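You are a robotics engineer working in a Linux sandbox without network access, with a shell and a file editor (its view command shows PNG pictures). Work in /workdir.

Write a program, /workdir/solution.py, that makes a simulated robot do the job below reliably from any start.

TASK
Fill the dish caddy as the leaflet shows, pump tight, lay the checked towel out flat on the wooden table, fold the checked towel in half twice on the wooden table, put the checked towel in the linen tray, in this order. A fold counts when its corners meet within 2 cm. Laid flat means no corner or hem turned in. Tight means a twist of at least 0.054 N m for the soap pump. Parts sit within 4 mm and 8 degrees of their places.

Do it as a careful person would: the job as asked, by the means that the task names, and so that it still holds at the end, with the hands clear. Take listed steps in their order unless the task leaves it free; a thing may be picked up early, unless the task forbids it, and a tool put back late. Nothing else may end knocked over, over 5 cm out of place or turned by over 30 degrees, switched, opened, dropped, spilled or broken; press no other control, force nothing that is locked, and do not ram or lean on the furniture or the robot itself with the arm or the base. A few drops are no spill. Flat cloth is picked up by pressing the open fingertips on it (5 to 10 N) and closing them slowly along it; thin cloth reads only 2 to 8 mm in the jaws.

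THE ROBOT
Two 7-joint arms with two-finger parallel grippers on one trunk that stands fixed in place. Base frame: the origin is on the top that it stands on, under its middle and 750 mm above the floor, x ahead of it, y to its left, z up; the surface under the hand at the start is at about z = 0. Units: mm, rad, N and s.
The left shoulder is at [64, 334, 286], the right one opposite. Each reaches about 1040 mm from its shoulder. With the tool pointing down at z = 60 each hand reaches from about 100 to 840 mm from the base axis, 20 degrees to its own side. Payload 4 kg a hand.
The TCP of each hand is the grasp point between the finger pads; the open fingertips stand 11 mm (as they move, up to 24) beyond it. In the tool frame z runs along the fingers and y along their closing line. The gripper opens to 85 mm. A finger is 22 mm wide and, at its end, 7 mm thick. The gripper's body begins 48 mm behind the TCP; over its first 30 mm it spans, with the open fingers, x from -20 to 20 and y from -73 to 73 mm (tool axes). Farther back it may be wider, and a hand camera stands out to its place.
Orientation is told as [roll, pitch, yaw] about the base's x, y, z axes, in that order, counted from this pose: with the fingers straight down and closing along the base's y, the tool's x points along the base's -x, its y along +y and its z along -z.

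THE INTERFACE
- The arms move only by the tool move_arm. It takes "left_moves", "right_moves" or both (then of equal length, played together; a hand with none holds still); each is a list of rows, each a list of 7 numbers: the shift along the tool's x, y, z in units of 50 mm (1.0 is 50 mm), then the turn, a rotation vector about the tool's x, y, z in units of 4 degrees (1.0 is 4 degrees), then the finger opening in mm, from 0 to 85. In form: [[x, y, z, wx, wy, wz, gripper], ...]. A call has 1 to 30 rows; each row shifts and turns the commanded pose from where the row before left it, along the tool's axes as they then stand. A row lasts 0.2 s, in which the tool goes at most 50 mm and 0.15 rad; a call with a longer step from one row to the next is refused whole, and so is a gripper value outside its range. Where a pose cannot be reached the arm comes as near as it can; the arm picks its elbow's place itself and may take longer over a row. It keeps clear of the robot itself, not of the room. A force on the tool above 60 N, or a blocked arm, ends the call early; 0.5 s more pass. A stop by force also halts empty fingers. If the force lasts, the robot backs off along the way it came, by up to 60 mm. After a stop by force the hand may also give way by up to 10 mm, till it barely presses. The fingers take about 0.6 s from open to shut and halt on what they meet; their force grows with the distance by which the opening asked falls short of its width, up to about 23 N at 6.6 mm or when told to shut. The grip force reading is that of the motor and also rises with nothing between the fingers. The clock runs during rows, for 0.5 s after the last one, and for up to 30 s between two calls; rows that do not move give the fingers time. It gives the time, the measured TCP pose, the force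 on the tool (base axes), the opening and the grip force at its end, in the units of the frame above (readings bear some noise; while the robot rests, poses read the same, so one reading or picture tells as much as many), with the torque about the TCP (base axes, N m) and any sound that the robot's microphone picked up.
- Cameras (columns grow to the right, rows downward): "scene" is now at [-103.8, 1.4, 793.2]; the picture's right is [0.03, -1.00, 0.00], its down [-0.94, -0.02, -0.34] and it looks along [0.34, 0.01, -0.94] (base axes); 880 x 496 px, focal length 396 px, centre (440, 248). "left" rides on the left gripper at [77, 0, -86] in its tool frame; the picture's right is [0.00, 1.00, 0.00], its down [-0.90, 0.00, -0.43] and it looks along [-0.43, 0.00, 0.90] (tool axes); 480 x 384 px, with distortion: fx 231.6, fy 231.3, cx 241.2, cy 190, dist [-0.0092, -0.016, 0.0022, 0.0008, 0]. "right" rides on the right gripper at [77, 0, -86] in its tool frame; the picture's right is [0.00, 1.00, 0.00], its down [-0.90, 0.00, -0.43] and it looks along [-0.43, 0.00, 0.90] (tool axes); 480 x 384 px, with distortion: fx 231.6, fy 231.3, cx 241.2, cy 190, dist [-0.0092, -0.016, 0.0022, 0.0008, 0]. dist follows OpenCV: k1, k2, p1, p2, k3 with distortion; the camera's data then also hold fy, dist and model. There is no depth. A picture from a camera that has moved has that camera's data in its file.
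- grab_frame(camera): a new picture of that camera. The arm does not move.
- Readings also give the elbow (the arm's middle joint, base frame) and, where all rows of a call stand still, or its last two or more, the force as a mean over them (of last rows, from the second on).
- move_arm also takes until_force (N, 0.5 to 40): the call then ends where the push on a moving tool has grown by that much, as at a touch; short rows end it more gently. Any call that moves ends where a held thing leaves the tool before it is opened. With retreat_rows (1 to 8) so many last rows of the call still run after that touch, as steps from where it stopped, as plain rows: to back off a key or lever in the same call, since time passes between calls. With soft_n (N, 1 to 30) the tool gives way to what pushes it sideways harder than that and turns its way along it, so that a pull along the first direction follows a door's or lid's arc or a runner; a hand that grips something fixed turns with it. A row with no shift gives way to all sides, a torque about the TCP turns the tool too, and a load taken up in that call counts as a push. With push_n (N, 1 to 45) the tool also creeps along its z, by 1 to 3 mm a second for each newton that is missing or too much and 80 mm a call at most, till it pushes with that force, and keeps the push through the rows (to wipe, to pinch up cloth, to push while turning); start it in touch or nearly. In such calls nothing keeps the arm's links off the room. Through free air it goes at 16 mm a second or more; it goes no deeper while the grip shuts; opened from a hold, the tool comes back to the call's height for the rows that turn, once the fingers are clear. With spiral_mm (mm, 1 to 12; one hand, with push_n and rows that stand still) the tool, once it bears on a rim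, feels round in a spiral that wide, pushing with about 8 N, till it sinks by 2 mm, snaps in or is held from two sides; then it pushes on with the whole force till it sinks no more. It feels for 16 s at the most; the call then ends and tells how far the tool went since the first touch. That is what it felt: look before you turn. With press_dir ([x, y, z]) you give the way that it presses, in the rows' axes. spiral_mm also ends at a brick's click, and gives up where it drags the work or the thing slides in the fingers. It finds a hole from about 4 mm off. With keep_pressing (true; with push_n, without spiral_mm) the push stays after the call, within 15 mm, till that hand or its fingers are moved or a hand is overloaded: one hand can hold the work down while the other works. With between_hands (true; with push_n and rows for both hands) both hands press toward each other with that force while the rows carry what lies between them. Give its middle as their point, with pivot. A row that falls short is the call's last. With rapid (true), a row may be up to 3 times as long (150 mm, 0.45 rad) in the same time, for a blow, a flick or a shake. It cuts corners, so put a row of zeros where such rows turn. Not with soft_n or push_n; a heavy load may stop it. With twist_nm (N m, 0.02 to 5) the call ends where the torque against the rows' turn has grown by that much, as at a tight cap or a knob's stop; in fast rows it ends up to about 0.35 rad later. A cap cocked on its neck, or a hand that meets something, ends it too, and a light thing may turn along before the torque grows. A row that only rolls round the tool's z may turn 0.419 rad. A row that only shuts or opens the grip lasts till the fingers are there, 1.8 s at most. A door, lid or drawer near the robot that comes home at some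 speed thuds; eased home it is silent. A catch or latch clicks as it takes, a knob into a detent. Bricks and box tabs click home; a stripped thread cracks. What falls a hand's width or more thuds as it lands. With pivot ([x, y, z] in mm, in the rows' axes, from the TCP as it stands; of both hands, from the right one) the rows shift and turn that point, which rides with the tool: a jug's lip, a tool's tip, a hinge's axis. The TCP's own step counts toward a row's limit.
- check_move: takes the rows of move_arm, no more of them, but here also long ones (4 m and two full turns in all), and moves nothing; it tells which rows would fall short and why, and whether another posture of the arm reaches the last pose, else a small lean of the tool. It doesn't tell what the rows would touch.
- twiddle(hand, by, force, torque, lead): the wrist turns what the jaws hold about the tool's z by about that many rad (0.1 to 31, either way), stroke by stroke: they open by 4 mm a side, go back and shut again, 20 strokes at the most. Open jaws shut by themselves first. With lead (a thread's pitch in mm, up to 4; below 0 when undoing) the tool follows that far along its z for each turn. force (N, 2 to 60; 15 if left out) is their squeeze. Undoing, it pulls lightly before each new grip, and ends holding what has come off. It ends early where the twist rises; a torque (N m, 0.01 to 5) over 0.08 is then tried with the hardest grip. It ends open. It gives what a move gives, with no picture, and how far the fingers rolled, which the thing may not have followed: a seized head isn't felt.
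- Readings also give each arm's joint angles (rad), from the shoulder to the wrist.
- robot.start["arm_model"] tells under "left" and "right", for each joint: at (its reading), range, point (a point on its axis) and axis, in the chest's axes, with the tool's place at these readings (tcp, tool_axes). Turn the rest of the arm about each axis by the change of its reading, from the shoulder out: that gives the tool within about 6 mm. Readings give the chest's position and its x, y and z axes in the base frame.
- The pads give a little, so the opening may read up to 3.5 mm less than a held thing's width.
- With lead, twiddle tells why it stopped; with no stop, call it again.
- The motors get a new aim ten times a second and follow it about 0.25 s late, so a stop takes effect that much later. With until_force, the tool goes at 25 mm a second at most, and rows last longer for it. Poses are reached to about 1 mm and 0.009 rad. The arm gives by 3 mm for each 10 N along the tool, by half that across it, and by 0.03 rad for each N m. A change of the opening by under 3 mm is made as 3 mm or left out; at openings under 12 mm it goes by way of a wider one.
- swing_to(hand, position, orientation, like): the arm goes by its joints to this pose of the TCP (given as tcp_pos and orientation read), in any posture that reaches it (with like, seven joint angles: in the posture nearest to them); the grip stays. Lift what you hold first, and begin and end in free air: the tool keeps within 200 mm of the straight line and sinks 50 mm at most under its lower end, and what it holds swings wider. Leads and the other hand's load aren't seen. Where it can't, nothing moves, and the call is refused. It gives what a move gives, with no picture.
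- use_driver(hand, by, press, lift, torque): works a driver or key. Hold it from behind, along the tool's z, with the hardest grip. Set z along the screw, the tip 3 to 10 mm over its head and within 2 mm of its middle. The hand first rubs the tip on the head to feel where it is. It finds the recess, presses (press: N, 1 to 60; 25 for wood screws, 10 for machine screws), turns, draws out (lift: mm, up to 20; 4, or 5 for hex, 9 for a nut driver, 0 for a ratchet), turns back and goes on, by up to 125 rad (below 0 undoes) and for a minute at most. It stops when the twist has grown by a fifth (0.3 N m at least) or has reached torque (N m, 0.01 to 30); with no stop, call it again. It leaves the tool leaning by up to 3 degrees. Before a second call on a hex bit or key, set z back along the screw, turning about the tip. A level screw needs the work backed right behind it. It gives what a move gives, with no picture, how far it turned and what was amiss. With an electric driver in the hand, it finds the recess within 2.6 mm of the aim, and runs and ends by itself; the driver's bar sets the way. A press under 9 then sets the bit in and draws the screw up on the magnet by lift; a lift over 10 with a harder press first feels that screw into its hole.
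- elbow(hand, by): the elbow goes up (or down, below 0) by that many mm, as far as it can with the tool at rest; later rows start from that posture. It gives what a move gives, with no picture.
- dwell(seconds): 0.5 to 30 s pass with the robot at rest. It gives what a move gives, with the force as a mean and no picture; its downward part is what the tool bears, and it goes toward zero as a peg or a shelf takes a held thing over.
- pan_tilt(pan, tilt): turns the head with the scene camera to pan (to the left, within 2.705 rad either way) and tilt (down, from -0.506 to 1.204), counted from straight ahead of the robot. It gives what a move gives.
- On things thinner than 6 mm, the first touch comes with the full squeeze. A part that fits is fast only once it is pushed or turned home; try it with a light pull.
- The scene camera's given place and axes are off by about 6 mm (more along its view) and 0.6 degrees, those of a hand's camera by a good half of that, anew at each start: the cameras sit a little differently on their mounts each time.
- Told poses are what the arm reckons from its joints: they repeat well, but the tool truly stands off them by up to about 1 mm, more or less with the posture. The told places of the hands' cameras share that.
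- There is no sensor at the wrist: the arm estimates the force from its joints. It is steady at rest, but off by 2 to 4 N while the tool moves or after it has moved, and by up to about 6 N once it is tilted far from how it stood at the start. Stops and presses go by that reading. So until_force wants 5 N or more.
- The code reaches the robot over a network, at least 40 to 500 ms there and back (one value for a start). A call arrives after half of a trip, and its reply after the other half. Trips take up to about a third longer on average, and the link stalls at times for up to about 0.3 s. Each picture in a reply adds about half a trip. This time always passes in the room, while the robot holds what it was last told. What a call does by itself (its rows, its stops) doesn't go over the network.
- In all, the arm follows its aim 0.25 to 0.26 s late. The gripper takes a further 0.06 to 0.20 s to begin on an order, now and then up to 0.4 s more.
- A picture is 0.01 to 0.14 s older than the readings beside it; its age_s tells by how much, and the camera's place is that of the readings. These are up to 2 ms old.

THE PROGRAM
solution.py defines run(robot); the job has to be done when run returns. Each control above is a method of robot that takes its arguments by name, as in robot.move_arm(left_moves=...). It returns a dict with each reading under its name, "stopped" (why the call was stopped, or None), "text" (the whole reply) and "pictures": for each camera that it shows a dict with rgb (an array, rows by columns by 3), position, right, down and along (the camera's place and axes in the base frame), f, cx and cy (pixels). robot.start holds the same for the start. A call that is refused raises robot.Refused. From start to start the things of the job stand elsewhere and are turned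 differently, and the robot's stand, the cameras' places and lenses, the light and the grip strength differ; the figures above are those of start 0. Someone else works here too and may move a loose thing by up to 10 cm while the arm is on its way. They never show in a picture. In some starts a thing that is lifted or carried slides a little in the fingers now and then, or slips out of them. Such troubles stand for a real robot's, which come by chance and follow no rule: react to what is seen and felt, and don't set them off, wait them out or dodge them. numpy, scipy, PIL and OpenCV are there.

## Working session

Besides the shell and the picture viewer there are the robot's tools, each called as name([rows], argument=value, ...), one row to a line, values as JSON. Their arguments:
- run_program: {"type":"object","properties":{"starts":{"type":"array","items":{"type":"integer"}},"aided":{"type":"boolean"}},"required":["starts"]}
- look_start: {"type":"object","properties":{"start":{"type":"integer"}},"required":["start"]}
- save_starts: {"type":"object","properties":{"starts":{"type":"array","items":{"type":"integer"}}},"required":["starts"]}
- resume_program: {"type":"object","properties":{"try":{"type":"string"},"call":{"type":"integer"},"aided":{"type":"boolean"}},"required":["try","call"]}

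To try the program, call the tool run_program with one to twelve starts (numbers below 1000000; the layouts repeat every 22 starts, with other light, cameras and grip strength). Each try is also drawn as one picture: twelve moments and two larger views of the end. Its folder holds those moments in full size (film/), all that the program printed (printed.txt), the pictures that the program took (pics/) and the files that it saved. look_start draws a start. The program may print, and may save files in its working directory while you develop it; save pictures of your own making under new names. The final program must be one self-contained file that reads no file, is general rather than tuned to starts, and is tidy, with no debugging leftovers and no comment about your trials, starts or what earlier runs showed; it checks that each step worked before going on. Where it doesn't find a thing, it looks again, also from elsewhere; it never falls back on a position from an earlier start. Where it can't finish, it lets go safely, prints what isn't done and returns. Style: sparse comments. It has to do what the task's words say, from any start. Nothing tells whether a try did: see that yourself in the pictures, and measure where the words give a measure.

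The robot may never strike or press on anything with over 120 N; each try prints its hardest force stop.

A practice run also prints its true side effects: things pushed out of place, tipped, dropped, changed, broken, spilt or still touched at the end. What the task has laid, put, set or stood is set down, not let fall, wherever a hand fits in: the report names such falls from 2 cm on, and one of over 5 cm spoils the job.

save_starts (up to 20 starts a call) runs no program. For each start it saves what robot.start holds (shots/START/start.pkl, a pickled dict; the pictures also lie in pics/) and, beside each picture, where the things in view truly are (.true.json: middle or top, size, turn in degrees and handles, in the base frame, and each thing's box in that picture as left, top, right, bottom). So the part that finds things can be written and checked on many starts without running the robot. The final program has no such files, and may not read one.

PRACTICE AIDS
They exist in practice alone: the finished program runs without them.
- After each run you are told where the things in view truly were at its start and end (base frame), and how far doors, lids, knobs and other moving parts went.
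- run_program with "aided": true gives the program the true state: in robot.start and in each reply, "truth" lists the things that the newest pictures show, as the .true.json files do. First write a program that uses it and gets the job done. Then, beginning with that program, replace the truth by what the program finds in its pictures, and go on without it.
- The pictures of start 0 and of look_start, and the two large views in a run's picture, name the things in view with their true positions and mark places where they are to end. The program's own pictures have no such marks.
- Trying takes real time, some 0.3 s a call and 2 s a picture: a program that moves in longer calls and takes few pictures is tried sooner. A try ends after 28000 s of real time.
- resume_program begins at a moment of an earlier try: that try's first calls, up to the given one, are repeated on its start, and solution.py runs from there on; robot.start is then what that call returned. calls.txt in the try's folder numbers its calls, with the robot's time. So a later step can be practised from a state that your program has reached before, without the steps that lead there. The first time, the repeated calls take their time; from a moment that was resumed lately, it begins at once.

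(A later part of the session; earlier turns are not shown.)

```bash
cd /workdir/dev; cat parts.py; cat caddy.py
```

```text
# ---------------------------------------------------------------- the caddy and its parts

def turns(period, step):
    return np.radians(np.arange(0, period, step))


def tipped(degrees, roll=0):
    return rot([0, math.radians(degrees), 0]) @ rz(math.radians(roll))


RING, SLOT, POCKET = vec(0, -64.5, 14), vec(0, -4.3, 14), vec(0, 67.9, 14)
FLOORS = (0, 8)
HOLE = vec(130, 75, 70)
BOARD_SOLIDS = [(box((320, 220, 8), (105.4, 0, 4)), "grey"), (box((24, 24, 62), HOLE - 31 * UP), "grey")]
POST = Shape(BOARD_SOLIDS[1:], [lathe((3.5, 0), middle=HOLE, sides=12)], spacing=2)
CADDY_SOLIDS = [(box((78, 126.5, 28), (0, 35.75, 22)), "cream"), (box((78, 71.5, 6), (0, -63.25, 11)), "cream"),
                (lathe((32.3, 0), (32.3, 13.8), middle=RING), "cream")]
OPENINGS = [frame((67, 31), SLOT + 22 * UP), frame((48.2, 48.2), POCKET + 22 * UP), lathe((28.3, 13.8), middle=RING)]
BOARD, CADDY, STATION = Shape(BOARD_SOLIDS), Shape(CADDY_SOLIDS, OPENINGS), Shape(BOARD_SOLIDS + CADDY_SOLIDS, OPENINGS)
# What stands round the board: the leaflet behind the caddy, the wall and the table.
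SURROUNDINGS = Shape([(np.vstack([box((250, 520, 0), (-190, -90, 0)), box((60, 520, 0), (-240, -90, 280))]), None),
                      (box((900, 20, 900), (100, -365, 450)), None), (box((1200, 1200, 20), (100, 0, -10)), None)],
                     spacing=500)


Grasp = collections.namedtuple("Grasp", "p R width rank")


def grasps(sides, holds, leans=range(-60, 61, 10)):
    """Tool poses in a part's frame, from (heading, width there) and (height between the pads, tips beyond it)."""
    return [Grasp(height * UP + (beyond - tip_length(width)) * R[:, 2], R, width, rank)
            for yaw, width in sides for lean in leans for R in [down(yaw, math.radians(lean))]
            for rank, (height, beyond) in enumerate(holds)]


def all_round(width, step=15):
    return [(a, width) for a in turns(360, step)]


# rests: (axes, turns about the vertical, heights of the floor); rims: how far above its seat it may catch;
# alike: turns that leave a seated part the same; shoves: more grasps, for moving it to where there is room.
# gropes: where to feel for the opening, as mm across and along the jaws' line and a swing about that line.
RINGS = [(0, 0), (0, 0), (1.3, 0), (-1.3, 0), (0, 1.2), (0, -1.2), (0, 0), (2.5, 0), (-2.5, 0), (1.2, 1.2), (-1.2, -1.2),
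         (-1.2, 1.2), (1.2, -1.2), (0, 0), (3.7, 0), (-3.7, 0), (0, 2.4), (0, -2.4)]
SWINGS = [(0, along, 0.014 * k) for along, n in ((0, 6), (0.8, 3), (-0.8, 3)) for k in sorted(range(-n, n + 1), key=abs)]
Part = collections.namedtuple("Part", "name shape rests seat rims alike grasps shoves gropes", defaults=[RINGS])
ROUND = [rz(a) for a in turns(360, 15)]
SQUARE = [rz(a) for a in turns(360, 90)]
LYING = (-105, -90, 90, 105)
CUP = Part(
    "drip cup", Shape([(lathe((27.2, -15), (27.7, 15.4)), "grey")], [lathe((25.3, 15.4))]),
    [(tipped(0), [0], FLOORS), (tipped(15), turns(360, 45), [0]), (tipped(90), turns(360, 15), FLOORS)],
    RING + 15 * UP, [14], ROUND, grasps(all_round(55), [(8, 5), (12, 2)]), grasps(all_round(55), [(0, 8)], LYING))
BRUSH = Part(
    "palm brush", Shape([(lathe((21.2, -33), (21.2, -10.5)), "wood"), (lathe((22, -10.5), (22, 0)), "wood"),
                         (lathe((9.5, 0), (15.6, 14), (16, 27), (10, 33)), "wood")]),
    [(tipped(0), [0], FLOORS), (tipped(19), turns(360, 30), [0]), (tipped(90), turns(360, 15), FLOORS)],
    RING + 37 * UP, [26], ROUND, grasps(all_round(32), [(21, 11), (21, 6)]), grasps(all_round(44), [(-8, 8)], LYING))
SPONGE_SIZE = vec(63.6, 27.6, 51.4)
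SPONGE = Part(
    "sponge", Shape([(pillow(SPONGE_SIZE, 3.5), "pink")]),
    [(tipped(*t), turns(180, 10), FLOORS) for t in ((0, 0), (90, 0), (90, 90))] +
    [(tipped(*t), turns(360, 12), [0]) for t in ((14, 90), (10, 0))],
    SLOT + 26 * UP, [22], SQUARE[::2], grasps(list(zip(turns(360, 90), (28, 64, 28, 64))), [(12, 11), (14, 4)]),
    grasps(list(zip(turns(360, 90), (28, 64, 28, 64))), [(0, 7), (14, 7)], LYING), [(0, 0), (0, 0)])
FLASK = Part(
    "flask", Shape([(pillow((45.8, 45.8, 80), 4, (0, 0, -8.5)), "orange"), (lathe((11, 31.5), (11, 48.2)), "orange")],
                   [lathe((7, 48.2))]),
    [(tipped(0), turns(90, 10), FLOORS), (tipped(12), turns(360, 15), [0]), (tipped(90), turns(360, 10), FLOORS)],
    POCKET + 48.5 * UP, [22], SQUARE, grasps(all_round(46, 90), [(12, 14), (16, 8)]),
    grasps(all_round(46, 90), [(-8, 10), (12, 10), (-28, 10)], LYING) + grasps(all_round(22, 30), [(41, 6)], [0]))
PUMP_TOP = [lathe((14.7, -8.8), (14.7, 8.8), sides=20), lathe((4.2, 8.8), (4.2, 25.3), sides=12),
            lathe((8.6, 25.3), (8.6, 34.7), sides=16), box((24, 6, 6), (20, 0, 31))]
STANDING_PUMP = Shape([(solid, "slate") for solid in PUMP_TOP])
PUMP = Part(
    "pump", Shape([*((solid, "black") for solid in PUMP_TOP), (lathe((2.7, -68.5), (2.7, -8.8), sides=12), "white")]),
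    [(tipped(t, roll), turns(360, 8), FLOORS) for t in (80, 92, 113) for roll in (-70, 70)] +
    [(tipped(90, 180), turns(360, 8), FLOORS)],
    POCKET + 100 * UP, [65, 6], [rz(-0.07)], grasps(all_round(30, 10), [(0, 7), (0, 4)], (0, 20, 30, 40, 50, 60)),
    grasps(all_round(30, 10), [(0, 6), (-8, 6), (8, 6)], (-115, -90, -70, 70, 90, 115)) +
    grasps(all_round(5, 10), [(-23, 6), (-33, 6), (-45, 6), (-58, 6)], (-115, -90, 90, 115)))
# A lying pump is first stood in the post on the board, to be taken from above.
PARKED_PUMP = PUMP._replace(seat=HOLE + 8.8 * UP, rims=[60], alike=ROUND, gropes=SWINGS)
PARTS = CUP, BRUSH, SPONGE, FLASK, PUMP


@functools.lru_cache(maxsize=None)
def hand_cloud(width):
    """Points on the fingers, palm, camera and wrist."""
    fine = [Shape([(block, None)], spacing=5 if i < 2 else 9).point for i, block in enumerate(hand_blocks(width))]
    camera = Shape([(box((62, 50, 50), (69, 0, -98)), None)], spacing=9).point
    wrist = lathe(*((44 if z > -170 else 52, z) for z in range(-95, -360, -22)), sides=16)
    return np.vstack([*fine, camera, wrist])


def room(points, things, enough=20.0):
    """The least distance from these points to these things."""
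    least = enough
    for thing in things:
        low, high = thing.shape.corners.min(0) - enough, thing.shape.corners.max(0) + enough
        own = thing.own(points)
        near = np.all((own > low) & (own < high), 1)
        if near.any():
            least = min(least, float(thing.distance(points[near]).min()))
    return least


def hand_room(p, R, widths, things):
    """The room round a hand that comes along its fingers to this pose, and opens or shuts there."""
    stages = [(0, w) for w in widths] + [(back, max(widths)) for back in (20, 45)]
    return room(np.vstack([p + (hand_cloud(w) - back * UP) @ R.T for back, w in stages]), things)


def eye(target, yaw, distance, slant=0.0):
    """The tool's pose that shows the target in the clear part of its picture, `slant` off the vertical."""
    R = down(yaw, slant - 0.18)
    return target - distance * (flat(yaw) * math.sin(slant) - UP * math.cos(slant)) - R @ LENS, R


def strain(R, gap):
    """What a tool pose costs: by its slant and its lack of room."""
    slant = 1 + R[2, 2]
    return slant + 4 * slant ** 2 + 4 * R[2, 1] ** 2 + 3 * math.exp(-gap / 2.5)


def awkward(arm, p, R):
    """A cost for leaning the hand so that the wrist comes round the shoulder, where the elbow sinks."""
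    return 3 * max(R[:, 2] @ flat(heading(p - arm.point[0])), 0) + 2 * max(R[1, 2], 0) * (p[0] < 330)


def plan(arm, choices, starts, ends, others, failed=(), least=1.5):
    """The best way to bring a part from where it is to one of the ends: (start, grasp, opening, end), or None.

    Tool axes like those that have failed are avoided.
    """
    options = []
    for start, grasp in itertools.product(starts, choices):
        p, R = start.world(grasp.p), start.R @ grasp.R
        if R[2, 2] > -0.4 or abs(R[2, 1]) > 0.3 or room(p + hand_cloud(grasp.width + 5) @ R.T, [start]) < 1:
            continue
        for opening, cost in ((grasp.width + 18, 0), (grasp.width + 9, 0.4)):
            gap = hand_room(p, R, (grasp.width, opening), others)
            if gap > least:
                cost += strain(R, gap) + 0.3 * grasp.rank + (grasp.width < 10)
                cost += 1.5 * sum(R[:, 2] @ F[:, 2] > 0.96 and abs(R[:, 1] @ F[:, 1]) > 0.93 for F in failed)
                options += [(cost + strain(S, 20) + 0.08 * abs(spin_between(R, S)) + 4 * max(S[2, 0], 0),
                             start, grasp, opening, end)
                            for end in ends for S in [end.R @ grasp.R] if S[2, 2] < -0.45 and S[2, 0] < 0.45]
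                break

    @functools.lru_cache(maxsize=None)
    def reaches(*pose):
        p, R = vec(*pose[:3]), np.reshape(pose[3:], (3, 3))
        return all(arm.solve(p + offset, R)[1] > 0.07 for offset in (0, 70 * UP, -70 * R[:, 2]))

    best = math.inf, None
    for cost, start, grasp, opening, end in sorted(options, key=lambda o: o[0]):
        if cost > best[0] - 0.3:
            break
        poses = [(thing.world(grasp.p), thing.R @ grasp.R) for thing in (start, end)]
        if all(reaches(*p.round(), *R.round(3).flat) for p, R in poses):
            gap = hand_room(*poses[1], (grasp.width, grasp.width + 10), others)
            cost += 1.5 * math.exp(-gap / 2.5) + sum(awkward(arm, *pose) for pose in poses)
            if gap > 1.5 and cost < best[0]:
                best = cost, (start, grasp, opening, end)
    return best[1]


def plan_part(arm, part, thing, seat, station, others, failed):
    """A plan into the seat or, failing that, to a free spot on the board from which there is one."""
    def both_ways(t):
        return [t, Thing(t.shape, t.p, t.R @ tipped(180))] if part is SPONGE else [t]

    seats = [Thing(part.shape, seat.p, seat.R @ turn) for turn in part.alike]
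    direct = plan(arm, part.grasps, both_ways(thing), seats, others, failed)
    # Gripped at a slant, the sponge shifts in the jaws; it is first stood upright.
    slanted = direct and part is SPONGE and direct[1].R[2, 2] > -0.9
    if direct and not slanted and (len(failed) < 3 or part is PUMP):
        return direct, True
    axis = thing.R[:, 2]
    level = rz(-heading(axis)) @ rot(unit(np.cross(UP, axis)) * (round(thing.tilt() / (math.pi / 2)) * math.pi / 2 - thing.tilt())) @ thing.R
    rests = [np.eye(3), level] if part is SPONGE else [level]
    spots = [station.world((x, y, 8)) for x in (200, 160, 120) for y in (-70, -42, -14, 15)]
    spots = sorted((s for s in spots if norm((s - thing.p)[:2]) > 20), key=lambda s: -room(s[None] + 20 * UP, others[3:], 110))
    for rest, least, spot, yaw in itertools.product(rests, (4.5, 1.5), spots[:3], (0.7, 1.2, -1.4, 2.4, -2.4)):
        R = rz(yaw) @ rest
        end = Thing(part.shape, spot - UP * (part.shape.corners @ R[2]).min(), R)
        if room(end.world(part.shape.point), others[3:]) > 10 and plan(arm, part.grasps, both_ways(end), seats, others, (), least):
            shove = plan(arm, part.grasps + part.shoves, both_ways(thing), [end], others, failed)
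            if shove:
                return shove, False
    if direct:
        return direct, True
    raise Failed(f"there is no room to take the {part.name}")


# ---------------------------------------------------------------- filling the caddy

SURE = 0.36
TRIES = 10
THREAD, PITCH, TWIST = 4 * math.pi, 3.0, 0.078
OVERVIEW = [((170, 30, 30), 1.57, 330, -0.2), ((160, 0, 30), 2.3, 330, 0.1), ((180, 0, 30), 3.14, 300, 0.2),
            ((160, 0, 30), 4.71, 330, 0.3)]
CLOSE_UP = [((0, 0, 30), 3.14, 210, 0.1), ((0, 0, 30), 1.9, 230, 0.1)]


class Caddy:
    """Finds the caddy and its parts and puts them together with the right hand."""

    def __init__(self, rig):
        self.rig, self.hand, self.arm = rig, "right", rig.arm["right"]
        self.station = self.caddy = self.post = None
        self.things, self.done, self.failed, self.opening = {}, [], [], OPEN

    def others(self, part):
        return [*(Thing(shape, self.station.p, self.station.R) for shape in (SURROUNDINGS, BOARD)), self.caddy,
                *(thing for name, thing in self.things.items() if name != part.name)]

    def screens(self, part):
        return self.others(part)[1:]

    def track_caddy(self, views, spread, extra=()):
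        screens = [self.things[name] for name in self.things if name in self.done] + list(extra)
        caddy = refine(self.caddy, views, screens, (spread, spread, 0.01, 0.01, 0.01, 10 * spread))
        if caddy.score > SURE * 0.8:
            self.caddy = caddy

    def views(self, looks, shift=(0, 0, 0)):
        views = []
        for target, yaw, distance, slant in looks:
            for lean in (0, -0.25, 0.25):
                p, R = eye(self.station.world(vec(*target) + shift), yaw, distance, slant + lean)
                if self.arm.solve(p, R)[1] > 0.07 and hand_room(p, R, [OPEN], self.others(CUP)) > 12:
                    self.rig.fly({self.hand: (p, R)}, 160)
                    views.append(self.rig.look(self.hand))
                    break
        return views

    def find_station(self):
        """Finds the board, then fits it and the hand camera's true mount to a round of pictures."""
        rig = self.rig
        for y, yaw in ((-520, 1.57), (-560, 2.8), (-350, 2.4), (-680, 1.3)):
            rig.fly({self.hand: eye(vec(390, y, 0), yaw, 420, -0.1)}, 300)
            view = rig.look(self.hand)
            guesses = Evidence([view], (120, y - 220), (560, y + 220), STATION.tones, 4, 76).guesses(
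                STATION, [(np.eye(3), turns(360, 5), [0])], 3)
            self.station = max((refine(g, [view], spread=(15, 15, 0.01, 0.01, 0.01, 80)) for g in guesses),
                               key=lambda t: t.score)
            if self.station.score < 0.25:
                continue
            self.caddy = Thing(CADDY, self.station.p, self.station.R)
            guess, views = self.station, self.views(OVERVIEW + CLOSE_UP)

            def place(x):
                rig.offset[self.hand] = x[6:]
                for v in views:
                    v.mount(x[6:])
                return guess.nudged(x)

            self.station = settle(place, (15, 15, 0.01, 0.01, 0.01, 40, 3, 3, 4, 6, 6, 6), views,
                                  reaches=(16, 12, 8, 6, 4, 3, 2, 1.5))
            if self.station.score > SURE:
                self.caddy, self.post = (Thing(shape, self.station.p, self.station.R) for shape in (CADDY, POST))
                self.track_caddy(views, 3)
                return views[:len(OVERVIEW)]
        raise Failed("the caddy was not found")

    def search(self, part, evidence, views):
        screens = self.screens(part)
        found = [refine(guess, views, screens) for guess in evidence.guesses(part.shape, part.rests, 8)]
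        if part is PUMP:
            best = max(found, key=lambda t: t.score)
            found += [refine(Thing(part.shape, best.p, best.R @ rz(a)), views, screens) for a in turns(360, 45)]
        if part.name in self.things:
            found += [refine(guess, views, screens) for guess in [self.things[part.name], *self.jams(part)]]
< truncated lines 278-294 >
...rn
            views += self.views(OVERVIEW[1:])
        for shift in ((0, 0, 0), (-110, 0, 0), (30, 190, 0), (0, -150, 0), (60, 0, 0), (-60, 330, 0)):
            if any(shift):
                views = self.views(OVERVIEW, shift)
            middle = self.station.world(vec(165, 10, 0) + shift)
            evidence = Evidence(views, middle - (190, 240, 0), middle + (190, 240, 0),
                                {tone for part in wanted for tone in part.shape.tones}, top=150)
            for part in list(wanted):
                thing = self.search(part, evidence, views)
                self.things.pop(part.name, None)
                if thing and thing.score > SURE:
                    self.things[part.name] = thing
                    wanted.remove(part)
            if not wanted:
                return
        if any(part is self.next_part() for part in wanted):
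            raise Failed(f"the {self.next_part().name} was not found")

    def next_part(self):
        return next(part for part in PARTS if part.name not in self.done)

    def seat(self, part):
        base = self.post if part is PARKED_PUMP else self.caddy
        p = base.world(part.seat)
        if part is PUMP and FLASK.name in self.things:
            p = at_height(self.things[FLASK.name].world(48 * UP), p[2])
        return Thing(part.shape, p, base.R)

    def jams(self, part):
        """Ways in which a part may stick askew in its seat."""
        seat = self.seat(part)
        return [Thing(part.shape, seat.p + rise * UP + 30 * tilt * way, rot(tilt * np.cross(UP, way)) @ seat.R)
                for rise, tilt in ((9, 0.17), (11, 0.27), (14, 0.37)) for way in (*seat.R.T[:2], *-seat.R.T[:2])]

    def seated(self, part, thing):
        seat = self.seat(part)
        off = thing.p - seat.p
        tilt = min(thing.tilt(), math.pi - thing.tilt()) if part is SPONGE else thing.tilt()
        if part.name == PUMP.name:
            return norm(off[:2]) < 5 and -18 < off[2] < 8 and tilt < 0.2
        return norm(off[:2]) < 3.2 and abs(off[2]) < 4.5 and tilt < 0.1

    def align(self, part, held):
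        """One picture shows both the held part and its seat. Returns the part's pose in the tool's frame."""
        rig = self.rig
        if not self.holding():
            raise Slipped(f"the {part.name} has left the fingers")
        tool, view = Thing(None, *rig.pose(self.hand)), rig.look(self.hand)
        if part is SPONGE:
            size = np.where(np.abs(held.R[1]) > 0.7, rig.width(self.hand), SPONGE_SIZE)
            held = Thing(Shape([(pillow(size, 3.5), "pink")]), held.p, held.R)
        fits = [settle(lambda x: guess.nudged(x).on(tool), (1.5, 0.7, 1.5, 15, 15, 25), [view], self.screens(part),
                       (6, 4, 3, 2, 1.5))
                for guess in (held.nudged(np.r_[-sag * UP @ tool.R, 0, turn, 0])
                              for sag, turn in ((0, 0), (4, 0), (8, 0), (12, 0), (0, 70), (0, -70), (0, 150), (0, -150)))]
        best = max(fits, key=lambda t: t.score + 0.08 * (t is fits[0]))
        if best.score < 0.25:
            return Thing(part.shape, held.p, held.R)
        if part is PUMP:
            self.things[FLASK.name] = refine(self.things[FLASK.name], [view], [self.caddy, best], (1, 1, 0.3, 3, 3, 10))
        elif part is PARKED_PUMP:
            self.post = refine(self.post, [view], [best], (0.8, 0.8, 0.3, 0.1, 0.1, 0.1))
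        else:
            self.track_caddy([view], 0.8, [best])
        return Thing(part.shape, best.p, best.R).within(tool)

    def holding(self):
        asked, squeeze = self.rig.grip[self.hand], self.rig.now[self.hand + "_grip_force"]
        return self.rig.width(self.hand) > asked + 1.5 or (asked > 5 and squeeze > 2)

    def shut(self, opening, width):
        """Closes the fingers slowly on something of this width."""
        rig, firm = self.rig, max(min(width - 12, 0.66 * width), 0)
        widths = [*np.arange(opening - 4, max(width - 8, 0), -4), firm]
        with contextlib.suppress(Slipped):
            rig.trace({self.hand: [rig.pose(self.hand)] * len(widths)}, widths)
        for rows in (3, 1):
            with contextlib.suppress(Slipped):
                rig.trace({self.hand: [rig.pose(self.hand)] * rows}, [firm] * rows)

    def take(self, part, start, grasp, opening):
        """Looks once more from close by, and grips. Returns the part's pose in the tool's frame."""
        rig, hand = self.rig, self.hand
        R = start.R @ grasp.R
        rig.fly({hand: (start.world(grasp.p) - 70 * R[:, 2], R)}, 160)
        start = refine(start, [rig.look(hand)], self.screens(part), (6, 6, 1.2, 25, 25, 100))
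        if start.score < SURE * 0.85:
            raise Failed(f"the {part.name} is not where it was")
        p, R = start.world(grasp.p), start.R @ grasp.R
        self.opening = min(opening, OPEN)
        rig.set_grip([hand], self.opening)
        rig.move({hand: (p - 38 * R[:, 2], R)})
        if rig.move({hand: (p, R)}, step=10, until_force=11) and norm(rig.pos(hand) - p) > 3.5:
            raise Failed(f"the fingers met something on the way to the {part.name}")
        self.shut(self.opening, grasp.width)
        if not self.holding() or rig.width(hand) > grasp.width + 4:
            raise Failed(f"the {part.name} is not between the fingers")
        held = Thing(part.shape, start.p, start.R).within(Thing(None, *rig.pose(hand)))
        return held.nudged(vec(0, -held.world(grasp.p @ UP * UP)[1], 0, 0, 0, 0))

    def tool_for(self, held, end, above=0.0):
        R = end.R @ held.R.T
        return end.p + above * UP - R @ held.p, R

    def carry(self, part, held, goal):
        """To the goal, no higher than the things on the way ask for."""
        rig, start = self.rig, self.rig.pose(self.hand)
        cloud = np.vstack([hand_cloud(round(rig.width(self.hand)))[::3], held.world(held.shape.point[::3])])
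        laps = rig.route(self.hand, goal)[1]
        for height in range(int(start[0][2]) + 20, 260, 15):
            ends = [(at_height(p, max(p[2], height)), R) for p, R in (start, goal)]
            if all(room(p + cloud @ R.T, self.others(part)) > 11 for p, R in blend(*ends, np.linspace(0, 1, 30), laps)[0]):
                break
        rig.fly({self.hand: goal}, height)

    def lower(self, held, end, to=-3, rims=(), force=6):
        """Straight down, gently where it may touch. Returns how far above the end the held thing stopped."""
        p, R = self.tool_for(held, end)
        heights = [self.rig.pos(self.hand)[2] - p[2]]
        while heights[-1] > to:
            slow = any(-3 < heights[-1] - rim < 8 for rim in (0, *rims))
            heights.append(max(heights[-1] - (2 if slow else 5), to))
        self.rig.trace({self.hand: [(p + h * UP, R) for h in heights]}, until_force=force)
        return self.rig.pos(self.hand)[2] - p[2]

    def dip(self, held, end):
        """Brings the sponge's lower edges into the slot one after the other: caught on the rim, it would turn in the jaws."""
        rig, rim = self.rig, SPONGE.rims[0]
        across = unit(np.cross(end.R @ held.R[1], UP))
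        half = np.abs(across @ end.R) @ SPONGE_SIZE / 2

        def pose(way, inset, height, tilt):
            edge = half * way - SPONGE_SIZE[2] / 2 * UP
            R = rot(tilt * 4 / half * np.cross(UP, way))
            return self.tool_for(held, Thing(None, end.p + edge - inset * way - R @ edge, R @ end.R), rim + height)

        way = max((across, -across), key=lambda way: 3 * way @ self.caddy.R[:, 1] +
                  min(hand_room(*pose(way, -2, -6, 1), [round(rig.width(self.hand))], self.others(SPONGE)), 6))
        stops = (4, 4, 1), (4, 0, 1), (4, -3, 1), (4, -6, 1), (1, -6, 1), (-1, -6, 1), (-2, -6, 0.75), (-2, -6, 0.5)
        rig.move({self.hand: pose(way, *stops[0])}, step=8)
        rig.trace({self.hand: [pose(way, *stop) for stop in (*stops, (-2, -6, 0.25), (-2, -6, 0), (-1, -8, 0), (0, -10, 0))]})

    def insert(self, part, held, turn):
        """Past each rim in turn: by eye at first, then by feel. Returns whether the part went in, and how it is held."""
        rig, hand = self.rig, self.hand

        def end(across=0.0, along=0.0, swing=0.0):
            seat = self.seat(part)
            jaws = unit(at_height(seat.R @ turn @ held.R[1], 0))
            return Thing(part.shape, seat.p + along * jaws + across * np.cross(jaws, UP), rot(swing * jaws) @ seat.R @ turn)

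        self.carry(part, held, self.tool_for(held, end(), part.rims[0] + 16))
        held = self.align(part, held)
        for rim, to in zip(part.rims, [r + 6 for r in part.rims[1:]] + [-3]):
            for attempt, grope in enumerate(part.gropes):
                if attempt == 0 or (not any(grope) and part is not PARKED_PUMP):
                    rig.move({hand: self.tool_for(held, end(), rim + 4)}, step=12)
                    held = self.align(part, held)
                p, R = self.tool_for(held, end(*grope), rim + 3)
                if hand_room(p - (rim + 3) * UP, R, [round(rig.width(hand))], self.others(part)) < -3:
                    return False, held
                rig.move({hand: (p, R)}, step=12)
                if part is SPONGE:
                    self.dip(held, end())
                short = self.lower(held, end(*grope), to, [rim])
                if max(to, 0) + 3.5 < short < rim - 6:
                    short = self.lower(held, end(*grope), to, force=12)
                if short < max(to, 0) + 3.5:
                    break
            else:
                return False, held
        return True, held

    def let_go(self, width):
        rig, hand = self.rig, self.hand
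        rig.trace({hand: [rig.pose(hand)] * 4}, [min(width + more, OPEN) for more in (0, 5, 10, 10)])
        rig.shift([hand], -55 * rig.axes(hand)[:, 2], step=20)
        rig.set_grip([hand], OPEN)

    def move_part(self, part):
        """One pick and place: into the seat, or to a spot with more room. Returns which it was."""
        (start, grasp, opening, end), direct = plan_part(
            self.arm, part, self.things[part.name], self.seat(part), self.station, self.others(part), self.failed)
        self.failed.append(start.R @ grasp.R)
        taken, placed = self.take(part, start, grasp, opening), False
        try:
            if direct:
                placed, held = self.insert(part, taken, self.seat(part).R.T @ end.R)
        except Slipped:
            raise
        except Failed as why:
            print(f"{part.name}: {why}")
        if not placed:
            held, end = taken, start if direct else end
            self.carry(part, held, self.tool_for(held, end, 18))
            self.lower(held, end, -3)
        self.things[part.name] = held.on(Thing(None, *self.rig.pose(self.hand)))
        self.let_go(grasp.width)
        if placed or not direct:
            self.failed = []
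        return placed

    def inspect(self, part):
        """Whether the part sits in its place, by two close looks."""
        target = self.station.own(self.seat(part).p)
        views = self.views([(target, yaw, 215, slant) for yaw, slant in ((3.14, 0.25), (1.7, 0.1))])
        self.track_caddy(views, 5, [self.things[part.name]])
        guesses = [self.things[part.name], *self.jams(part)]
        if part.name == PUMP.name:
            guesses = [Thing(STANDING_PUMP, guesses[0].p, rz(a)) for a in turns(360, 12)]
        for _ in range(2):
            thing = max((refine(guess, views, self.screens(part), (4, 4, 4, 50, 50, 120)) for guess in guesses),
                        key=lambda t: t.score)
            guesses, self.things[part.name] = [thing], thing
        return thing.score > SURE * 0.8 and self.seated(part, thing)

    def screw(self):
        """Turns the pump down by its collar, the nozzle between the fingers, till it is tight."""
        rig, hand, pump = self.rig, self.hand, self.things[PUMP.name]
        lowest = heading(pump.p - self.arm.point[0]) + 0.3
        yaw = lowest + 5.7 - (lowest + 5.7 - heading(pump.R[:, 0])) % math.pi
        rig.fly({hand: (pump.p + 75 * UP, down(yaw))}, 190)
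        if rig.move({hand: (pump.p + 17.5 * UP, down(yaw))}, step=12, until_force=11):
            raise Failed("the fingers met something on the way to the collar")
        turned, tight = 0.0, False
        while not tight and turned < THREAD + 4:
            stroke = float(np.clip(THREAD - 0.5 - turned, 0.15, 1))
            if yaw - stroke < lowest + 0.2:
                rig.set_grip([hand], OPEN)
                yaw += math.pi
                rig.move({hand: (at_height(pump.p, rig.pos(hand)[2]), down(yaw))})
            tight = "twist" in (rig.call("twiddle", hand=hand, by=stroke, lead=PITCH, torque=TWIST) or "")
            rig.grip[hand] = rig.width(hand)
            if not 26 < rig.width(hand) < 55:
                raise Failed("the collar was not between the fingers")
            turned += rig.now["fingers rolled"]
            yaw += wrap(heading(-rig.axes(hand)[:, 0]) - yaw)
        if tight:
            self.shut(45, 30)
            rig.trace({hand: [(rig.pos(hand), down(yaw - a)) for a in (0.03, 0.06, 0.085, 0.085)]})
        self.things[PUMP.name] = Thing(pump.shape, rig.pos(hand) - 17.5 * UP, pump.R)
        rig.set_grip([hand], OPEN)
        rig.shift([hand], 60 * UP)
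        return tight and self.inspect(PUMP) and self.things[PUMP.name].p[2] < self.seat(PUMP).p[2] - 3

    def back_off(self):
        rig, hand = self.rig, self.hand
        rig.set_grip([hand], min(max(rig.width(hand), self.opening), OPEN))
        if rig.pos(hand)[2] < 150:
            rig.shift([hand], -50 * rig.axes(hand)[:, 2], step=20, until_force=30)
        rig.set_grip([hand], OPEN)

    def put(self, part):
        """One attempt at a part. Returns whether it then sits in its place."""
        def there(stage):
            return part.name in self.things and self.seated(stage, self.things[part.name]) and self.inspect(stage)

        if not there(part):
            if not (part is PUMP and there(PARKED_PUMP)):
                self.survey()
                if part is PUMP and self.things[part.name].tilt() > 0.3:
                    if not (self.move_part(PARKED_PUMP) and there(PARKED_PUMP)):
                        return False
            if not ((self.seated(part, self.things[part.name]) or self.move_part(part)) and self.inspect(part)):
                return False
        return part is not PUMP or self.screw()

    def fill(self):
        self.survey(self.find_station())
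        for part in PARTS:
            for _ in range(TRIES):
                try:
                    if self.put(part):
                        self.done.append(part.name)
                        self.failed = []
                        break
                except Failed as why:
                    print(f"{part.name}: {why}")
                    self.back_off()
            else:
                raise Failed(f"the {part.name} could not be put in its place")
```

```bash
cd /workdir/dev; sed -n 78,102p caddy.py; cat dbg.py dbg2.py run_mix0.py run_caddy.py
```

```text
            best = max(found, key=lambda t: t.score)
            found += [refine(Thing(part.shape, best.p, best.R @ rz(a)), views, screens) for a in turns(360, 45)]
        if part.name in self.things:
            found += [refine(guess, views, screens) for guess in [self.things[part.name], *self.jams(part)]]
        free = [t for t in found if room(t.world(np.vstack(part.shape.cores)), screens) > -2 or
                norm(t.p - self.seat(part).p) < 30]
        best = max(free, key=lambda t: t.score, default=None)
        if best and part in (SPONGE, FLASK):
            face = max((*best.R.T, *-best.R.T), key=lambda way: way[2])
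            level = refine(Thing(part.shape, best.p, rot(np.cross(face, UP)) @ best.R), views, screens, (4, 4, 4, 1, 1, 60))
            return level if face[2] > 0.98 and level.score > best.score - 0.05 else best
        return best

    def survey(self, views=None):
        """Finds every part that is not yet in the caddy, looking farther afield for those that are missing."""
        wanted = [part for part in (FLASK, SPONGE, PUMP, CUP, BRUSH) if part.name not in self.done]
        if views is None:
            views = self.views(OVERVIEW[:1])
            if all(p.name in self.things and refine(self.things[p.name], views, self.screens(p),
                                                    (1, 1, 1, 20, 20, 20)).score > SURE for p in wanted):
                return
            views += self.views(OVERVIEW[1:])
        for shift in ((0, 0, 0), (-110, 0, 0), (30, 190, 0), (0, -150, 0), (60, 0, 0), (-60, 330, 0)):
            if any(shift):
                views = self.views(OVERVIEW, shift)


def spy(cls,name,show):
    f=getattr(cls,name)
    def g(self,*a,**k):
        r=f(self,*a,**k)
        try: show(self,a,k,r)
        except Exception as e: note('spy',name,repr(e))
        return r
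    setattr(cls,name,g)
np.set_printoptions(precision=1,suppress=True,linewidth=200)
def T(t): return 'None' if t is None else f'{t.p} t{math.degrees(t.tilt()):.0f} s{t.score:.2f}'
LOG=open('log.txt','w')
def note(*a): LOG.write(' '.join(map(str,a))+'\n'); LOG.flush()
N=[0]
def _call(s,a,k,r):
    N[0]+=1
    if k.get('until_force')==11 and r: note('  MET',s.pos('right'),s.force('right'),r[:20])
    if a[0]=='twiddle' and (r or s.now['strokes']>1): note('  tw',s.now['fingers rolled'],s.now['strokes'],s.pos('right'),r)
    opts={x:(round(v,2) if isinstance(v,float) else v) for x,v in k.items() if 'moves' not in x and x not in ('press_dir','like','position','orientation')}
    if a[0]!='twiddle' and (r or (opts and 'twist_nm' not in opts and 'push_n' not in opts and 'pan' not in opts)) and not ('until_force' in k and (not r or 'as was asked' in r)) and not (a[0]=='elbow' and k['by']<80):
        hs=[h for h in HANDS if h+'_moves' in k or k.get('hand')==h]
        extra=[l[:160] for l in s.now['text'].split('\n') if (':' not in l[:32] or 'sound' in l) and 'joints allow' not in l]
        note('  #%d t%.0f'%(N[0],s.now['t']),a[0],opts,*[f"{h[0]}{s.pos(h)} F{s.force(h)} w{s.width(h)}/{s.now[h+'_grip_force']}" for h in hs],(r or '').replace('the force on the tool changed by as much as was asked; the commanded pose now lies on the','TOUCH')[:110],*extra)
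spy(Rig,'call',_call)
_c=Rig.call
def _cc(s,*a,**k):
    try: return _c(s,*a,**k)
    except Failed as e:
        N[0]+=1; note('  #%d'%N[0],'STOP',str(e)[:40],[s.width(h) for h in HANDS]); raise
Rig.call=_cc
spy(Rig,'look',lambda s,a,k,r:N.__setitem__(0,N[0]+1))
if 'Caddy' in globals():
    spy(Caddy,'find_station',lambda s,a,k,r:note('station',T(s.station),s.rig.offset['right']))
    spy(Caddy,'search',lambda s,a,k,r:note('found',a[0].name,T(r)))
    spy(Caddy,'take',lambda s,a,k,r:note('took #%d'%N[0],a[0].name,'w',s.rig.width('right'),s.rig.now['right_grip_force'],'held',r.p,rotvec(r.R)*57.3))
    spy(Caddy,'align',lambda s,a,k,r:note('align #%d'%N[0],r.p-a[1].p,rotvec(r.R@a[1].R.T)*57.3,'seat',s.seat(a[0]).p,'el',s.rig.now['right_elbow'][2],'UNSEEN'*(r is a[1])))
    spy(Caddy,'lower',lambda s,a,k,r:note('lower %.1f'%r,s.rig.pos('right')))
    spy(Caddy,'inspect',lambda s,a,k,r:note('inspect #%d'%N[0],a[0].name,r,T(s.things[a[0].name]),s.things[a[0].name].p-s.seat(a[0]).p,'yaw %.0f'%math.degrees(heading(s.things[a[0].name].R[:,0])),'caddy',s.caddy.p,'%.1f'%math.degrees(heading(s.caddy.R[:,0]))))
    spy(Caddy,'holding',lambda s,a,k,r:r or note('EMPTY',s.rig.width('right'),s.rig.grip['right'],s.rig.now['right_grip_force']))

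def tw(rig,tag):
    r=rig.robot.grab_frame(camera='scene'); N[0]+=1
    for t in r.get('truth',[]):
        if t['name']=='checked towel':
            c=np.array(t['own_corners']);note(tag,'#%d t%.0f'%(N[0],rig.now['t']),c.astype(int).tolist(),'open',t['lies_open'],'top',t['top_z'],np.linalg.norm(c-np.roll(c,1,0),axis=1).round().astype(int)); return t
_look=Rig.look
def look(s,camera):
    pass
    g=s.robot.grab_frame
    def keep(**k):
        s.last=g(**k); return s.last
    s.robot.grab_frame=keep
    try: return _look(s,camera)
    finally: s.robot.grab_frame=g
try: Rig.look=look
except Exception: pass
def tru(rig,name):
    return next((t for t in getattr(rig,'last',{}).get('truth',[]) if t['name']==name),None)
def _see(s,a,k,r):
    t=tru(s.rig,'checked towel'); more=[]
    if t:
        c=np.array(t['own_corners']); g=[round(norm(c[i]-c[j])) for i,j in itertools.combinations(range(4),2) if norm(c[i]-c[j])<70]
        more=['TRUE',c.astype(int).tolist(),t['lies_open'],t['top_z'],*(['GAPS',g] if g else [])]
    note('see #%d t%.0f'%(N[0],s.rig.now['t']),'a%.2f'%(r.area/LENGTH/BREADTH),[c.point[:2].round().astype(int).tolist() for c in r.corners],*more)
spy(Towel,'see',_see)
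def enter(cls,name,show):
    f=getattr(cls,name)
    def g(self,*a,**k):
        show(self,a,k); return f(self,*a,**k)
    setattr(cls,name,g)
for n in ('spread','lay_out','draw_out','smooth','skim','iron_corners','fold_once','push_out','fold_again','stow'): enter(Towel,n,lambda s,a,k,n=n:note('>>',n,'#%d'%N[0]))
_pinch=Hold.pinch
def pinch(s,*a):
    try: return _pinch(s,*a)
    finally: PLOG and note('pinch #%d'%N[0],*[f"{h[0]}{p.point[:2].round()} y{math.degrees(s.twist[h]+s.bearing):.0f} w{s.rig.width(h)}/{s.rig.now[h+'_grip_force']}" for h,p in s.spots.items()])
Hold.pinch=pinch
spy(Hold,'stretch',lambda s,a,k,r:note('stretched %.0f'%(2*s.half+10)))
spy(Towel,'find_brink',lambda s,a,k,r:note('brink',s.brink))
enter(Tray,'slide',lambda s,a,k:note('>> slide #%d'%N[0],s.seen.p,'%.1f s%.2f'%(math.degrees(heading(s.seen.R[:,1])),s.seen.score),*([tru(s.rig,'linen tray')[x] for x in ('centre','yaw')] if tru(s.rig,'linen tray') else ()),'->',a[0].p))
spy(Tray,'true_scene_camera',lambda s,a,k,r:note('scene',s.rig.offset['scene'],'right',s.rig.offset['right']))
def print(*a): note('>>',*a)

_move=Rig.move
def move(s,goals,*a,**k):
    try: return _move(s,goals,*a,**k)
    except Failed as e:
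        if 'fell short' in str(e): note('  SHORT #%d'%N[0],*[f'{h[0]} goal{p} at{s.pos(h)} dR{norm(rotvec(s.axes(h).T@R)):.2f} q{s.joints(h)}' for h,(p,R) in goals.items()],[l[:150] for l in s.now['text'].split('\n') if ':' not in l[:32]])
        raise
Rig.move=move

_hm=Cloth.has_moved
Cloth.has_moved=lambda s,v:(note('chk #%d'%N[0]),_hm(s,v))[1]

_stroke=Hold.stroke
def stroke(s,w,*a):
    f0=[s.rig.force(h)[2] for h in s.spots]
    try: return _stroke(s,w,*a)
    finally:
        if VERB: note('   stroke',np.array(f0),'->',np.array([s.rig.force(h)[2] for h in s.spots]),'z',np.array([s.rig.pos(h)[2] for h in s.spots]),'w',[s.rig.width(h) for h in s.spots])
Hold.stroke=stroke
VERB=0; PLOG=1
def offs(rig,tag=''):
    """corner offsets about their mean: u toward the free edge, v along the crease"""
    rig.look('scene'); t=tru(rig,'checked towel')
    if not t: return
    c=np.array(t['own_corners']); m=c.mean(0)
    d=(m-np.array(t['centre']))[:2]; k=int(abs(d[0])>abs(d[1])); u=np.eye(3)[k]*np.sign(d[k]); v=np.eye(3)[1-k]*np.sign(d[1-k])
    o=np.argsort(c[:,2],kind='stable'); gap=max(norm(a-b) for a,b in itertools.combinations(c,2))
    note('OFFS',tag,'u',((c-m)@u).round().astype(int),'v',((c-m)@v).round().astype(int),'z',c[:,2].astype(int),'max %.0f'%gap,'top',t['top_z'])

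def cor(rig):
    rig.look('scene'); t=tru(rig,'checked towel'); return np.array(t['own_corners'] if t else [0])
class Out(Exception): pass
_adv=Towel.advance
def adv(s):
    if s.rig.now['t']>LIMIT: raise Out()
    return _adv(s)
Towel.advance=adv
def closeup(s,p,tag):
    try:
        for yaw,sl in ((0.8,0.1),):
            s.rig.fly({'right':eye(at_height(p,8),yaw,170,sl)},120); s.rig.look('right'); t=tru(s.rig,'checked towel'); note('CLOSE',tag,'#%d'%N[0],t and t['own_corners'])
    except Failed as e: note('CLOSE failed',e)
spy(Towel,'iron_corners',lambda s,a,k,r:s.folds==2 and closeup(s,min(a[1],key=lambda p:p[0]+p[1]),'fold2'))
spy(Caddy,'fill',lambda s,a,k,r:note('CADDY done #%d t%.0f'%(N[0],s.rig.now['t'])))
_run=run
def run(robot):
    try:
        if any(norm(vec(*k)-robot.start['right_tcp_pos'])<.5 for k in WITH_CADDY): return _run(robot)
        rig=Rig(robot); rig.fly({'left':(vec(420,330,300),down(-1.57))},300)
        caddy=Caddy(rig); caddy.find_station()
        towel=Towel(rig,caddy.station.p[1]+515)
        try: towel.put_away(); print('DONE')
        except Failed as why: print('FAILED',why)
    except Out: print('FAILED time')
def run(robot):
    global TRIES
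    TRIES=3
    rig=Rig(robot); rig.fly({'left':(vec(380,300,300),down(-1.57))},300)
    try: Caddy(rig).fill()
    except Failed as why: print('FAILED',why)
```

```bash
cd /workdir/dev; cat cloth.py
```

```text
# ---------------------------------------------------------------- seeing the towel

LENGTH, BREADTH, CHECK = 492.0, 328.0, 33.0
SIZES = (LENGTH, BREADTH), (BREADTH, LENGTH / 2), (LENGTH / 2, BREADTH / 2)
DIAGONAL = math.hypot(LENGTH, BREADTH)


def tints(rgb, blur=0.8):
    """Log ratios that don't depend on brightness: green over red, and red over blue."""
    log = np.log(cv2.GaussianBlur(rgb.astype(np.float32), (0, 0), blur) + 8)
    return log[..., 1] - log[..., 0], log[..., 0] - log[..., 2]


def largest(mask):
    n, labels, stats, _ = cv2.connectedComponentsWithStats(mask.astype(np.uint8))
    return labels == 1 + np.argmax(stats[1:, cv2.CC_STAT_AREA]) if n > 1 else mask.astype(bool)


class Plan:
    """A picture laid onto a level plane: rows run along x, columns along y."""

    def __init__(self, view, low, high, res, z):
        self.low, self.high, self.res, self.z = vec(*low[:2]), high, res, z
        self.points = level_grid(low, high, res, z)
        uv = view.project(self.points).astype(np.float32)
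        self.rgb = cv2.remap(view.rgb, uv[..., 0], uv[..., 1], cv2.INTER_LINEAR)
        self.seen = view.sees(self.points)

    def sample(self, image, P):
        index = (np.asarray(P)[..., :2] - self.low) / self.res
        return ndimage.map_coordinates(image.astype(np.float32), np.moveaxis(index, -1, 0), order=1)

    def outline(self, mask):
        contours = cv2.findContours(mask.astype(np.uint8), cv2.RETR_EXTERNAL, cv2.CHAIN_APPROX_NONE)[0]
        c = max(contours, key=len)[:, 0]
        return self.points[c[:, 1], c[:, 0]]


class Corner:
    """A place to pinch: a tip, the way into the cloth and, at a true corner, its two hems."""

    def __init__(self, point, inward, hems=None, score=0.0):
        self.point, self.inward, self.hems, self.score = point, unit(inward), hems, score


def fit_line(points):
    middle = points.mean(0)
    _, s, vt = np.linalg.svd(points - middle, full_matrices=False)
    return middle, vt[0], s[1] / math.sqrt(len(points))


def crossing(p, d, q, e):
    return p + d * np.linalg.lstsq(np.c_[d, -e], q - p, rcond=None)[0][0]


def sides(ring):
    return np.linalg.norm(ring - np.roll(ring, -1, 0), axis=1)


class Cloth(Plan):
    """The towel as it lies on the table."""

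    def __init__(self, view, low, high, res=1.5, z=2.0):
        super().__init__(view, low, high, res, z)
        self.green, warm = tints(self.rgb)
        least = 0.3
        for _ in range(2):
            green = cv2.morphologyEx(((self.green > least) & self.seen).astype(np.uint8), cv2.MORPH_OPEN, disc(1))
            body = self.body = largest(cv2.morphologyEx(green, cv2.MORPH_CLOSE, disc(14 / res)))
            if body.sum() * res ** 2 < 1500:
                raise Failed("the towel is not in sight")
            least = min(np.percentile(self.green[body], 8) + 0.13, 0.3)
        away = ndimage.distance_transform_edt(~body) * res
        white = np.percentile(warm[body & self.seen], 90)
        wood = warm[(away > 14) & (away < 60) & self.seen & (warm > white + 0.15)]
        limit = white + 0.45 * ((np.median(wood) if wood.size else white + 0.6) - white)
        mask = (((warm < limit) | (green > 0)) & (away < 15) & self.seen).astype(np.uint8)
        mask = cv2.morphologyEx(cv2.morphologyEx(mask, cv2.MORPH_CLOSE, disc(2)), cv2.MORPH_OPEN, disc(2))
        self.mask = ndimage.binary_fill_holes(largest(mask))
        self.area = self.mask.sum() * res ** 2
        self.edge = self.outline(self.mask)
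        self.centre = self.points[self.mask].mean(0)
        gx, gy = np.gradient(self.green)
        self.fourfold = (gx * gx + gy * gy) * np.exp(4j * np.arctan2(gy, gx)) * self.mask
        self.corners = self.find_corners()

    def weave(self, point, a, b, size=62):
        """How well the checks run along a and b, undisturbed, in the square at point (0 to 1)."""
        t = np.arange(4, size, 2.0)
        P = point + t[:, None, None] * a + t[None, :, None] * b
        if self.sample(self.seen, P).mean() < 0.9:
            return 0.0
        patch = self.sample(self.green, P)
        patch = (patch - patch.mean()) / (np.linalg.norm(patch - patch.mean()) + 1e-6)
        period, phase = (g.reshape(-1, 1) for g in np.meshgrid(CHECK * vec(0.9, 1, 1.1, 1.2), np.arange(0, 1, 0.05)))
        stripes = np.clip((np.abs((t / period - phase) % 1 - 0.5) - 0.15) * 8 + 0.5, 0, 1)
        along_a, along_b = (stripes[np.argmax(stripes @ (m - m.mean()) / stripes.std(1))]
                            for m in (patch.mean(1), patch.mean(0)))
        model = np.outer(along_a, along_b)
        return float(np.sum(patch * model) / (np.linalg.norm(model - model.mean()) + 1e-6))

    def uncovered(self, a, b, across):
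        """How much of the strip beside the line from a to b shows checks that run along that line (up to 1)."""
        fourfold = self.fourfold * np.exp(-4j * heading(b - a))
        strip = a + np.linspace(0.05, 0.85, 200)[:, None, None] * (b - a) + np.arange(14, 54, 2)[:, None] * across
        aligned, total = (self.sample(image, strip).reshape(8, -1).sum(1) for image in (fourfold.real, abs(fourfold)))
        return float(np.mean(aligned / (total + 1e-6)))

    def grain(self, point, yaw):
        """The run of the weave at a point that is nearest to yaw, or yaw itself where the cloth is crumpled."""
        near = self.fourfold[np.linalg.norm(self.points - point, axis=-1) < 28]
        return yaw + wrap(np.angle(near.sum()) / 4 - yaw, math.pi / 2) * (abs(near.sum()) > 0.4 * abs(near).sum())

    def tips(self, span=30):
        """Indices of the outline's sharpest outward points."""
        k = int(span / self.res / 1.15)
        chord = (np.roll(self.edge, k, 0) + np.roll(self.edge, -k, 0)) / 2
        sharp = np.linalg.norm(chord - self.edge, axis=1) * (self.sample(self.mask, chord) > 0.5)
        peaks = (sharp == ndimage.maximum_filter1d(sharp, 2 * k, mode="wrap")) & (sharp > 0.35 * span)
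        return np.flatnonzero(peaks)

    def find_corners(self):
        """The towel's own corners that lie flat and free: square, straight and true to the weave."""
        found, steps = [], np.arange(1, int(70 / self.res))
        clear = cv2.erode(self.seen.astype(np.uint8), disc(3), borderValue=0)
        for i in self.tips():
            tip, lines = self.edge[i], []
            for way in (1, -1):
                side = self.edge[(i + way * steps) % len(self.edge)]
                r = np.linalg.norm(side - tip, axis=1)
                side = side[(r > 7) & (r < 52)]
                if len(side) > 12 and r.max() > 48 and self.sample(clear, side).mean() > 0.9:
                    middle, d, rms = fit_line(side)
                    lines.append((middle, d * np.sign(d @ (middle - tip)), rms))
            if len(lines) < 2:
                continue
            (p, a, rms_a), (q, b, rms_b) = lines
            point = crossing(p, a, q, b)
            if max(rms_a, rms_b) < 2.2 and abs(a @ b) < 0.34 and norm(point - tip) < 9:
                score = self.weave(point, a, b)
                if score > 0.68 and all(norm(point - c.point) > 20 for c in found):
                    found.append(Corner(point, a + b, (a, b), score))
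        return found

    def tip_at(self, point):
        around = self.points[self.mask & (np.linalg.norm(self.points - point, axis=-1) < 45)]
        return Corner(point, around.mean(0) - point)

    def extremity(self, way):
        return self.tip_at(self.edge[np.argmax(self.edge @ way)])

    def farthest(self, point):
        return self.edge[np.argmax(np.linalg.norm(self.edge - point, axis=1))]

    def footing(self, point, yaw, margin):
        """The nearest place at which both fingertips come down so far inside the outline."""
        inside = ndimage.distance_transform_edt(self.mask) * self.res
        near, across = point + level_grid((-42, -42), (43, 43), 3, 0).reshape(-1, 3), 22 * flat(yaw + math.pi / 2)
        depth = np.minimum(self.sample(inside, near + across), self.sample(inside, near - across))
        return near[np.argmax(7 * np.minimum(depth, margin) - np.linalg.norm(near - point, axis=1))]

    def corner_near(self, point, reach):
        near = [c for c in self.corners if norm(c.point - point) < reach]
        return min(near, key=lambda c: norm(c.point - point), default=None)

    def long_hems(self):
        """Pairs of places between which a long hem seems to lie uncovered, the likeliest first."""
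        tips = [self.tip_at(point) for point in self.edge[self.tips()] if not self.corner_near(point, 20)]
        pairs = [*itertools.combinations(self.corners + tips, 2),
                 *((corner, self.hem_from(corner, k)) for corner in self.corners for k in (0, 1))]
        found = []
        for a, b in pairs:
            span = b.point - a.point
            true = [max(hem @ unit(way) for hem in c.hems) for c, way in ((a, span), (b, -span)) if c.hems]
            if (350 if true else 400) < norm(span) < LENGTH + 20 and min(true, default=1) > 0.93:
                shown = max(self.uncovered(a.point, b.point, np.cross(unit(span), side * UP)) for side in (1, -1))
                if shown > 0.33:
                    found.append((shown + 0.3 * len(true) + norm(span) / LENGTH, a, b))
        return [pair for _, *pair in sorted(found, key=lambda f: -f[0])]

    def hem_from(self, corner, k):
        """A place near the far end of the straight piece of outline that leaves a corner along one of its hems."""
        way, across = corner.hems[k], corner.hems[1 - k]
        start = np.argmin(np.linalg.norm(self.edge - corner.point, axis=1))
        walk = np.roll(self.edge, -start, 0) - corner.point
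        walk = walk if walk[20] @ way > walk[-20] @ way else walk[::-1]
        end = 30
        while end < len(walk) // 2:
            middle, d, _ = fit_line(walk[:end])
            if np.abs(np.cross(walk[:end + 5] - middle, d)[:, 2]).max() > 7:
                break
            end += 5
        return Corner(corner.point + walk[end - 1] - 20 * way + 15 * across, across - way)

    def bounds(self, edge):
        """The least rectangle round an outline, as a ring of corners that begins with a long side."""
        ring = [at_height(p, self.z) for p in cv2.boxPoints(cv2.minAreaRect(edge[:, :2].astype(np.float32)))]
        return np.roll(ring, int(norm(ring[0] - ring[1]) < norm(ring[1] - ring[2])), 0)

    def rectangle(self, size, less, more, stray):
        """The ring of corners if the towel lies as a rectangle of this size, give or take so much."""
        ring, lines = self.bounds(self.edge), []
        if np.abs(sides(ring)[:2] - size).max() > 70:
            return None
        for a, b in zip(ring, np.roll(ring, -1, 0)):
            along, off = (self.edge - a) @ unit(b - a), np.abs(np.cross(self.edge - a, unit(b - a))[:, 2])
            side = self.edge[(np.abs(along / norm(b - a) - 0.5) < 0.4) & (off < 45)]
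            lines.append(fit_line(side if len(side) > 20 else np.array([a, b]))[:2])
        ring = np.array([crossing(*lines[i - 1], *lines[i]) for i in range(4)])
        polygon, excess = ring[:, :2].astype(np.float32), sides(ring) - np.tile(size, 2)
        off = [abs(cv2.pointPolygonTest(polygon, (float(x), float(y)), True)) for x, y, _ in self.edge[::2]]
        note('rect', size, excess, 'stray %.1f'%np.percentile(off, 98))
        fits = np.all((excess > -np.tile(less, 2)) & (excess < np.tile(more, 2)))
        return ring if fits and np.percentile(off, 98) < stray else None

    def reaches(self, ring):
        """How far the cloth reaches toward each corner of a ring, and whether it ends bluntly there."""
        tips, blunt = [], []
        for i, p in enumerate(ring):
            a, b = unit(p - ring[i - 1]), unit(p - ring[(i + 1) % 4])
            tip = self.edge[np.argmax(self.edge @ (a + b))]
            near = self.edge[np.linalg.norm(self.edge - tip, axis=1) < 28] - tip
            missing = np.linalg.norm(near - a * max(near @ a) - b * max(near @ b), axis=1).min()
            tips.append(tip + 2.5 * (a + b))
            blunt.append(missing > (11 if self.corner_near(tip, 12) else 8.5))
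        return np.array(tips), np.array(blunt)

    def lies_folded_in(self, tray):
        edge = self.outline(self.body)
        excess = sides(self.bounds(edge))[:2] - SIZES[2]
        note('in tray', np.abs(tray.own(edge)).max(0), excess)
        return np.all(np.abs(tray.own(edge)[:, :2]) < (160, 124)) and excess.min() > -30 and excess.max() < 19

    def has_moved(self, view):
        """Whether a newer picture shows green where there was none."""
        green = tints(Plan(view, self.low, self.high, self.res, self.z).rgb)[0] > 0.3
        before = cv2.dilate((self.green > 0.2).astype(np.uint8), disc(2)) > 0
        note('moved? %.3f'%(np.sum(green & ~before)/(green.sum()+1)))
        return np.sum(green & ~before) > 0.08 * green.sum() + 150
```

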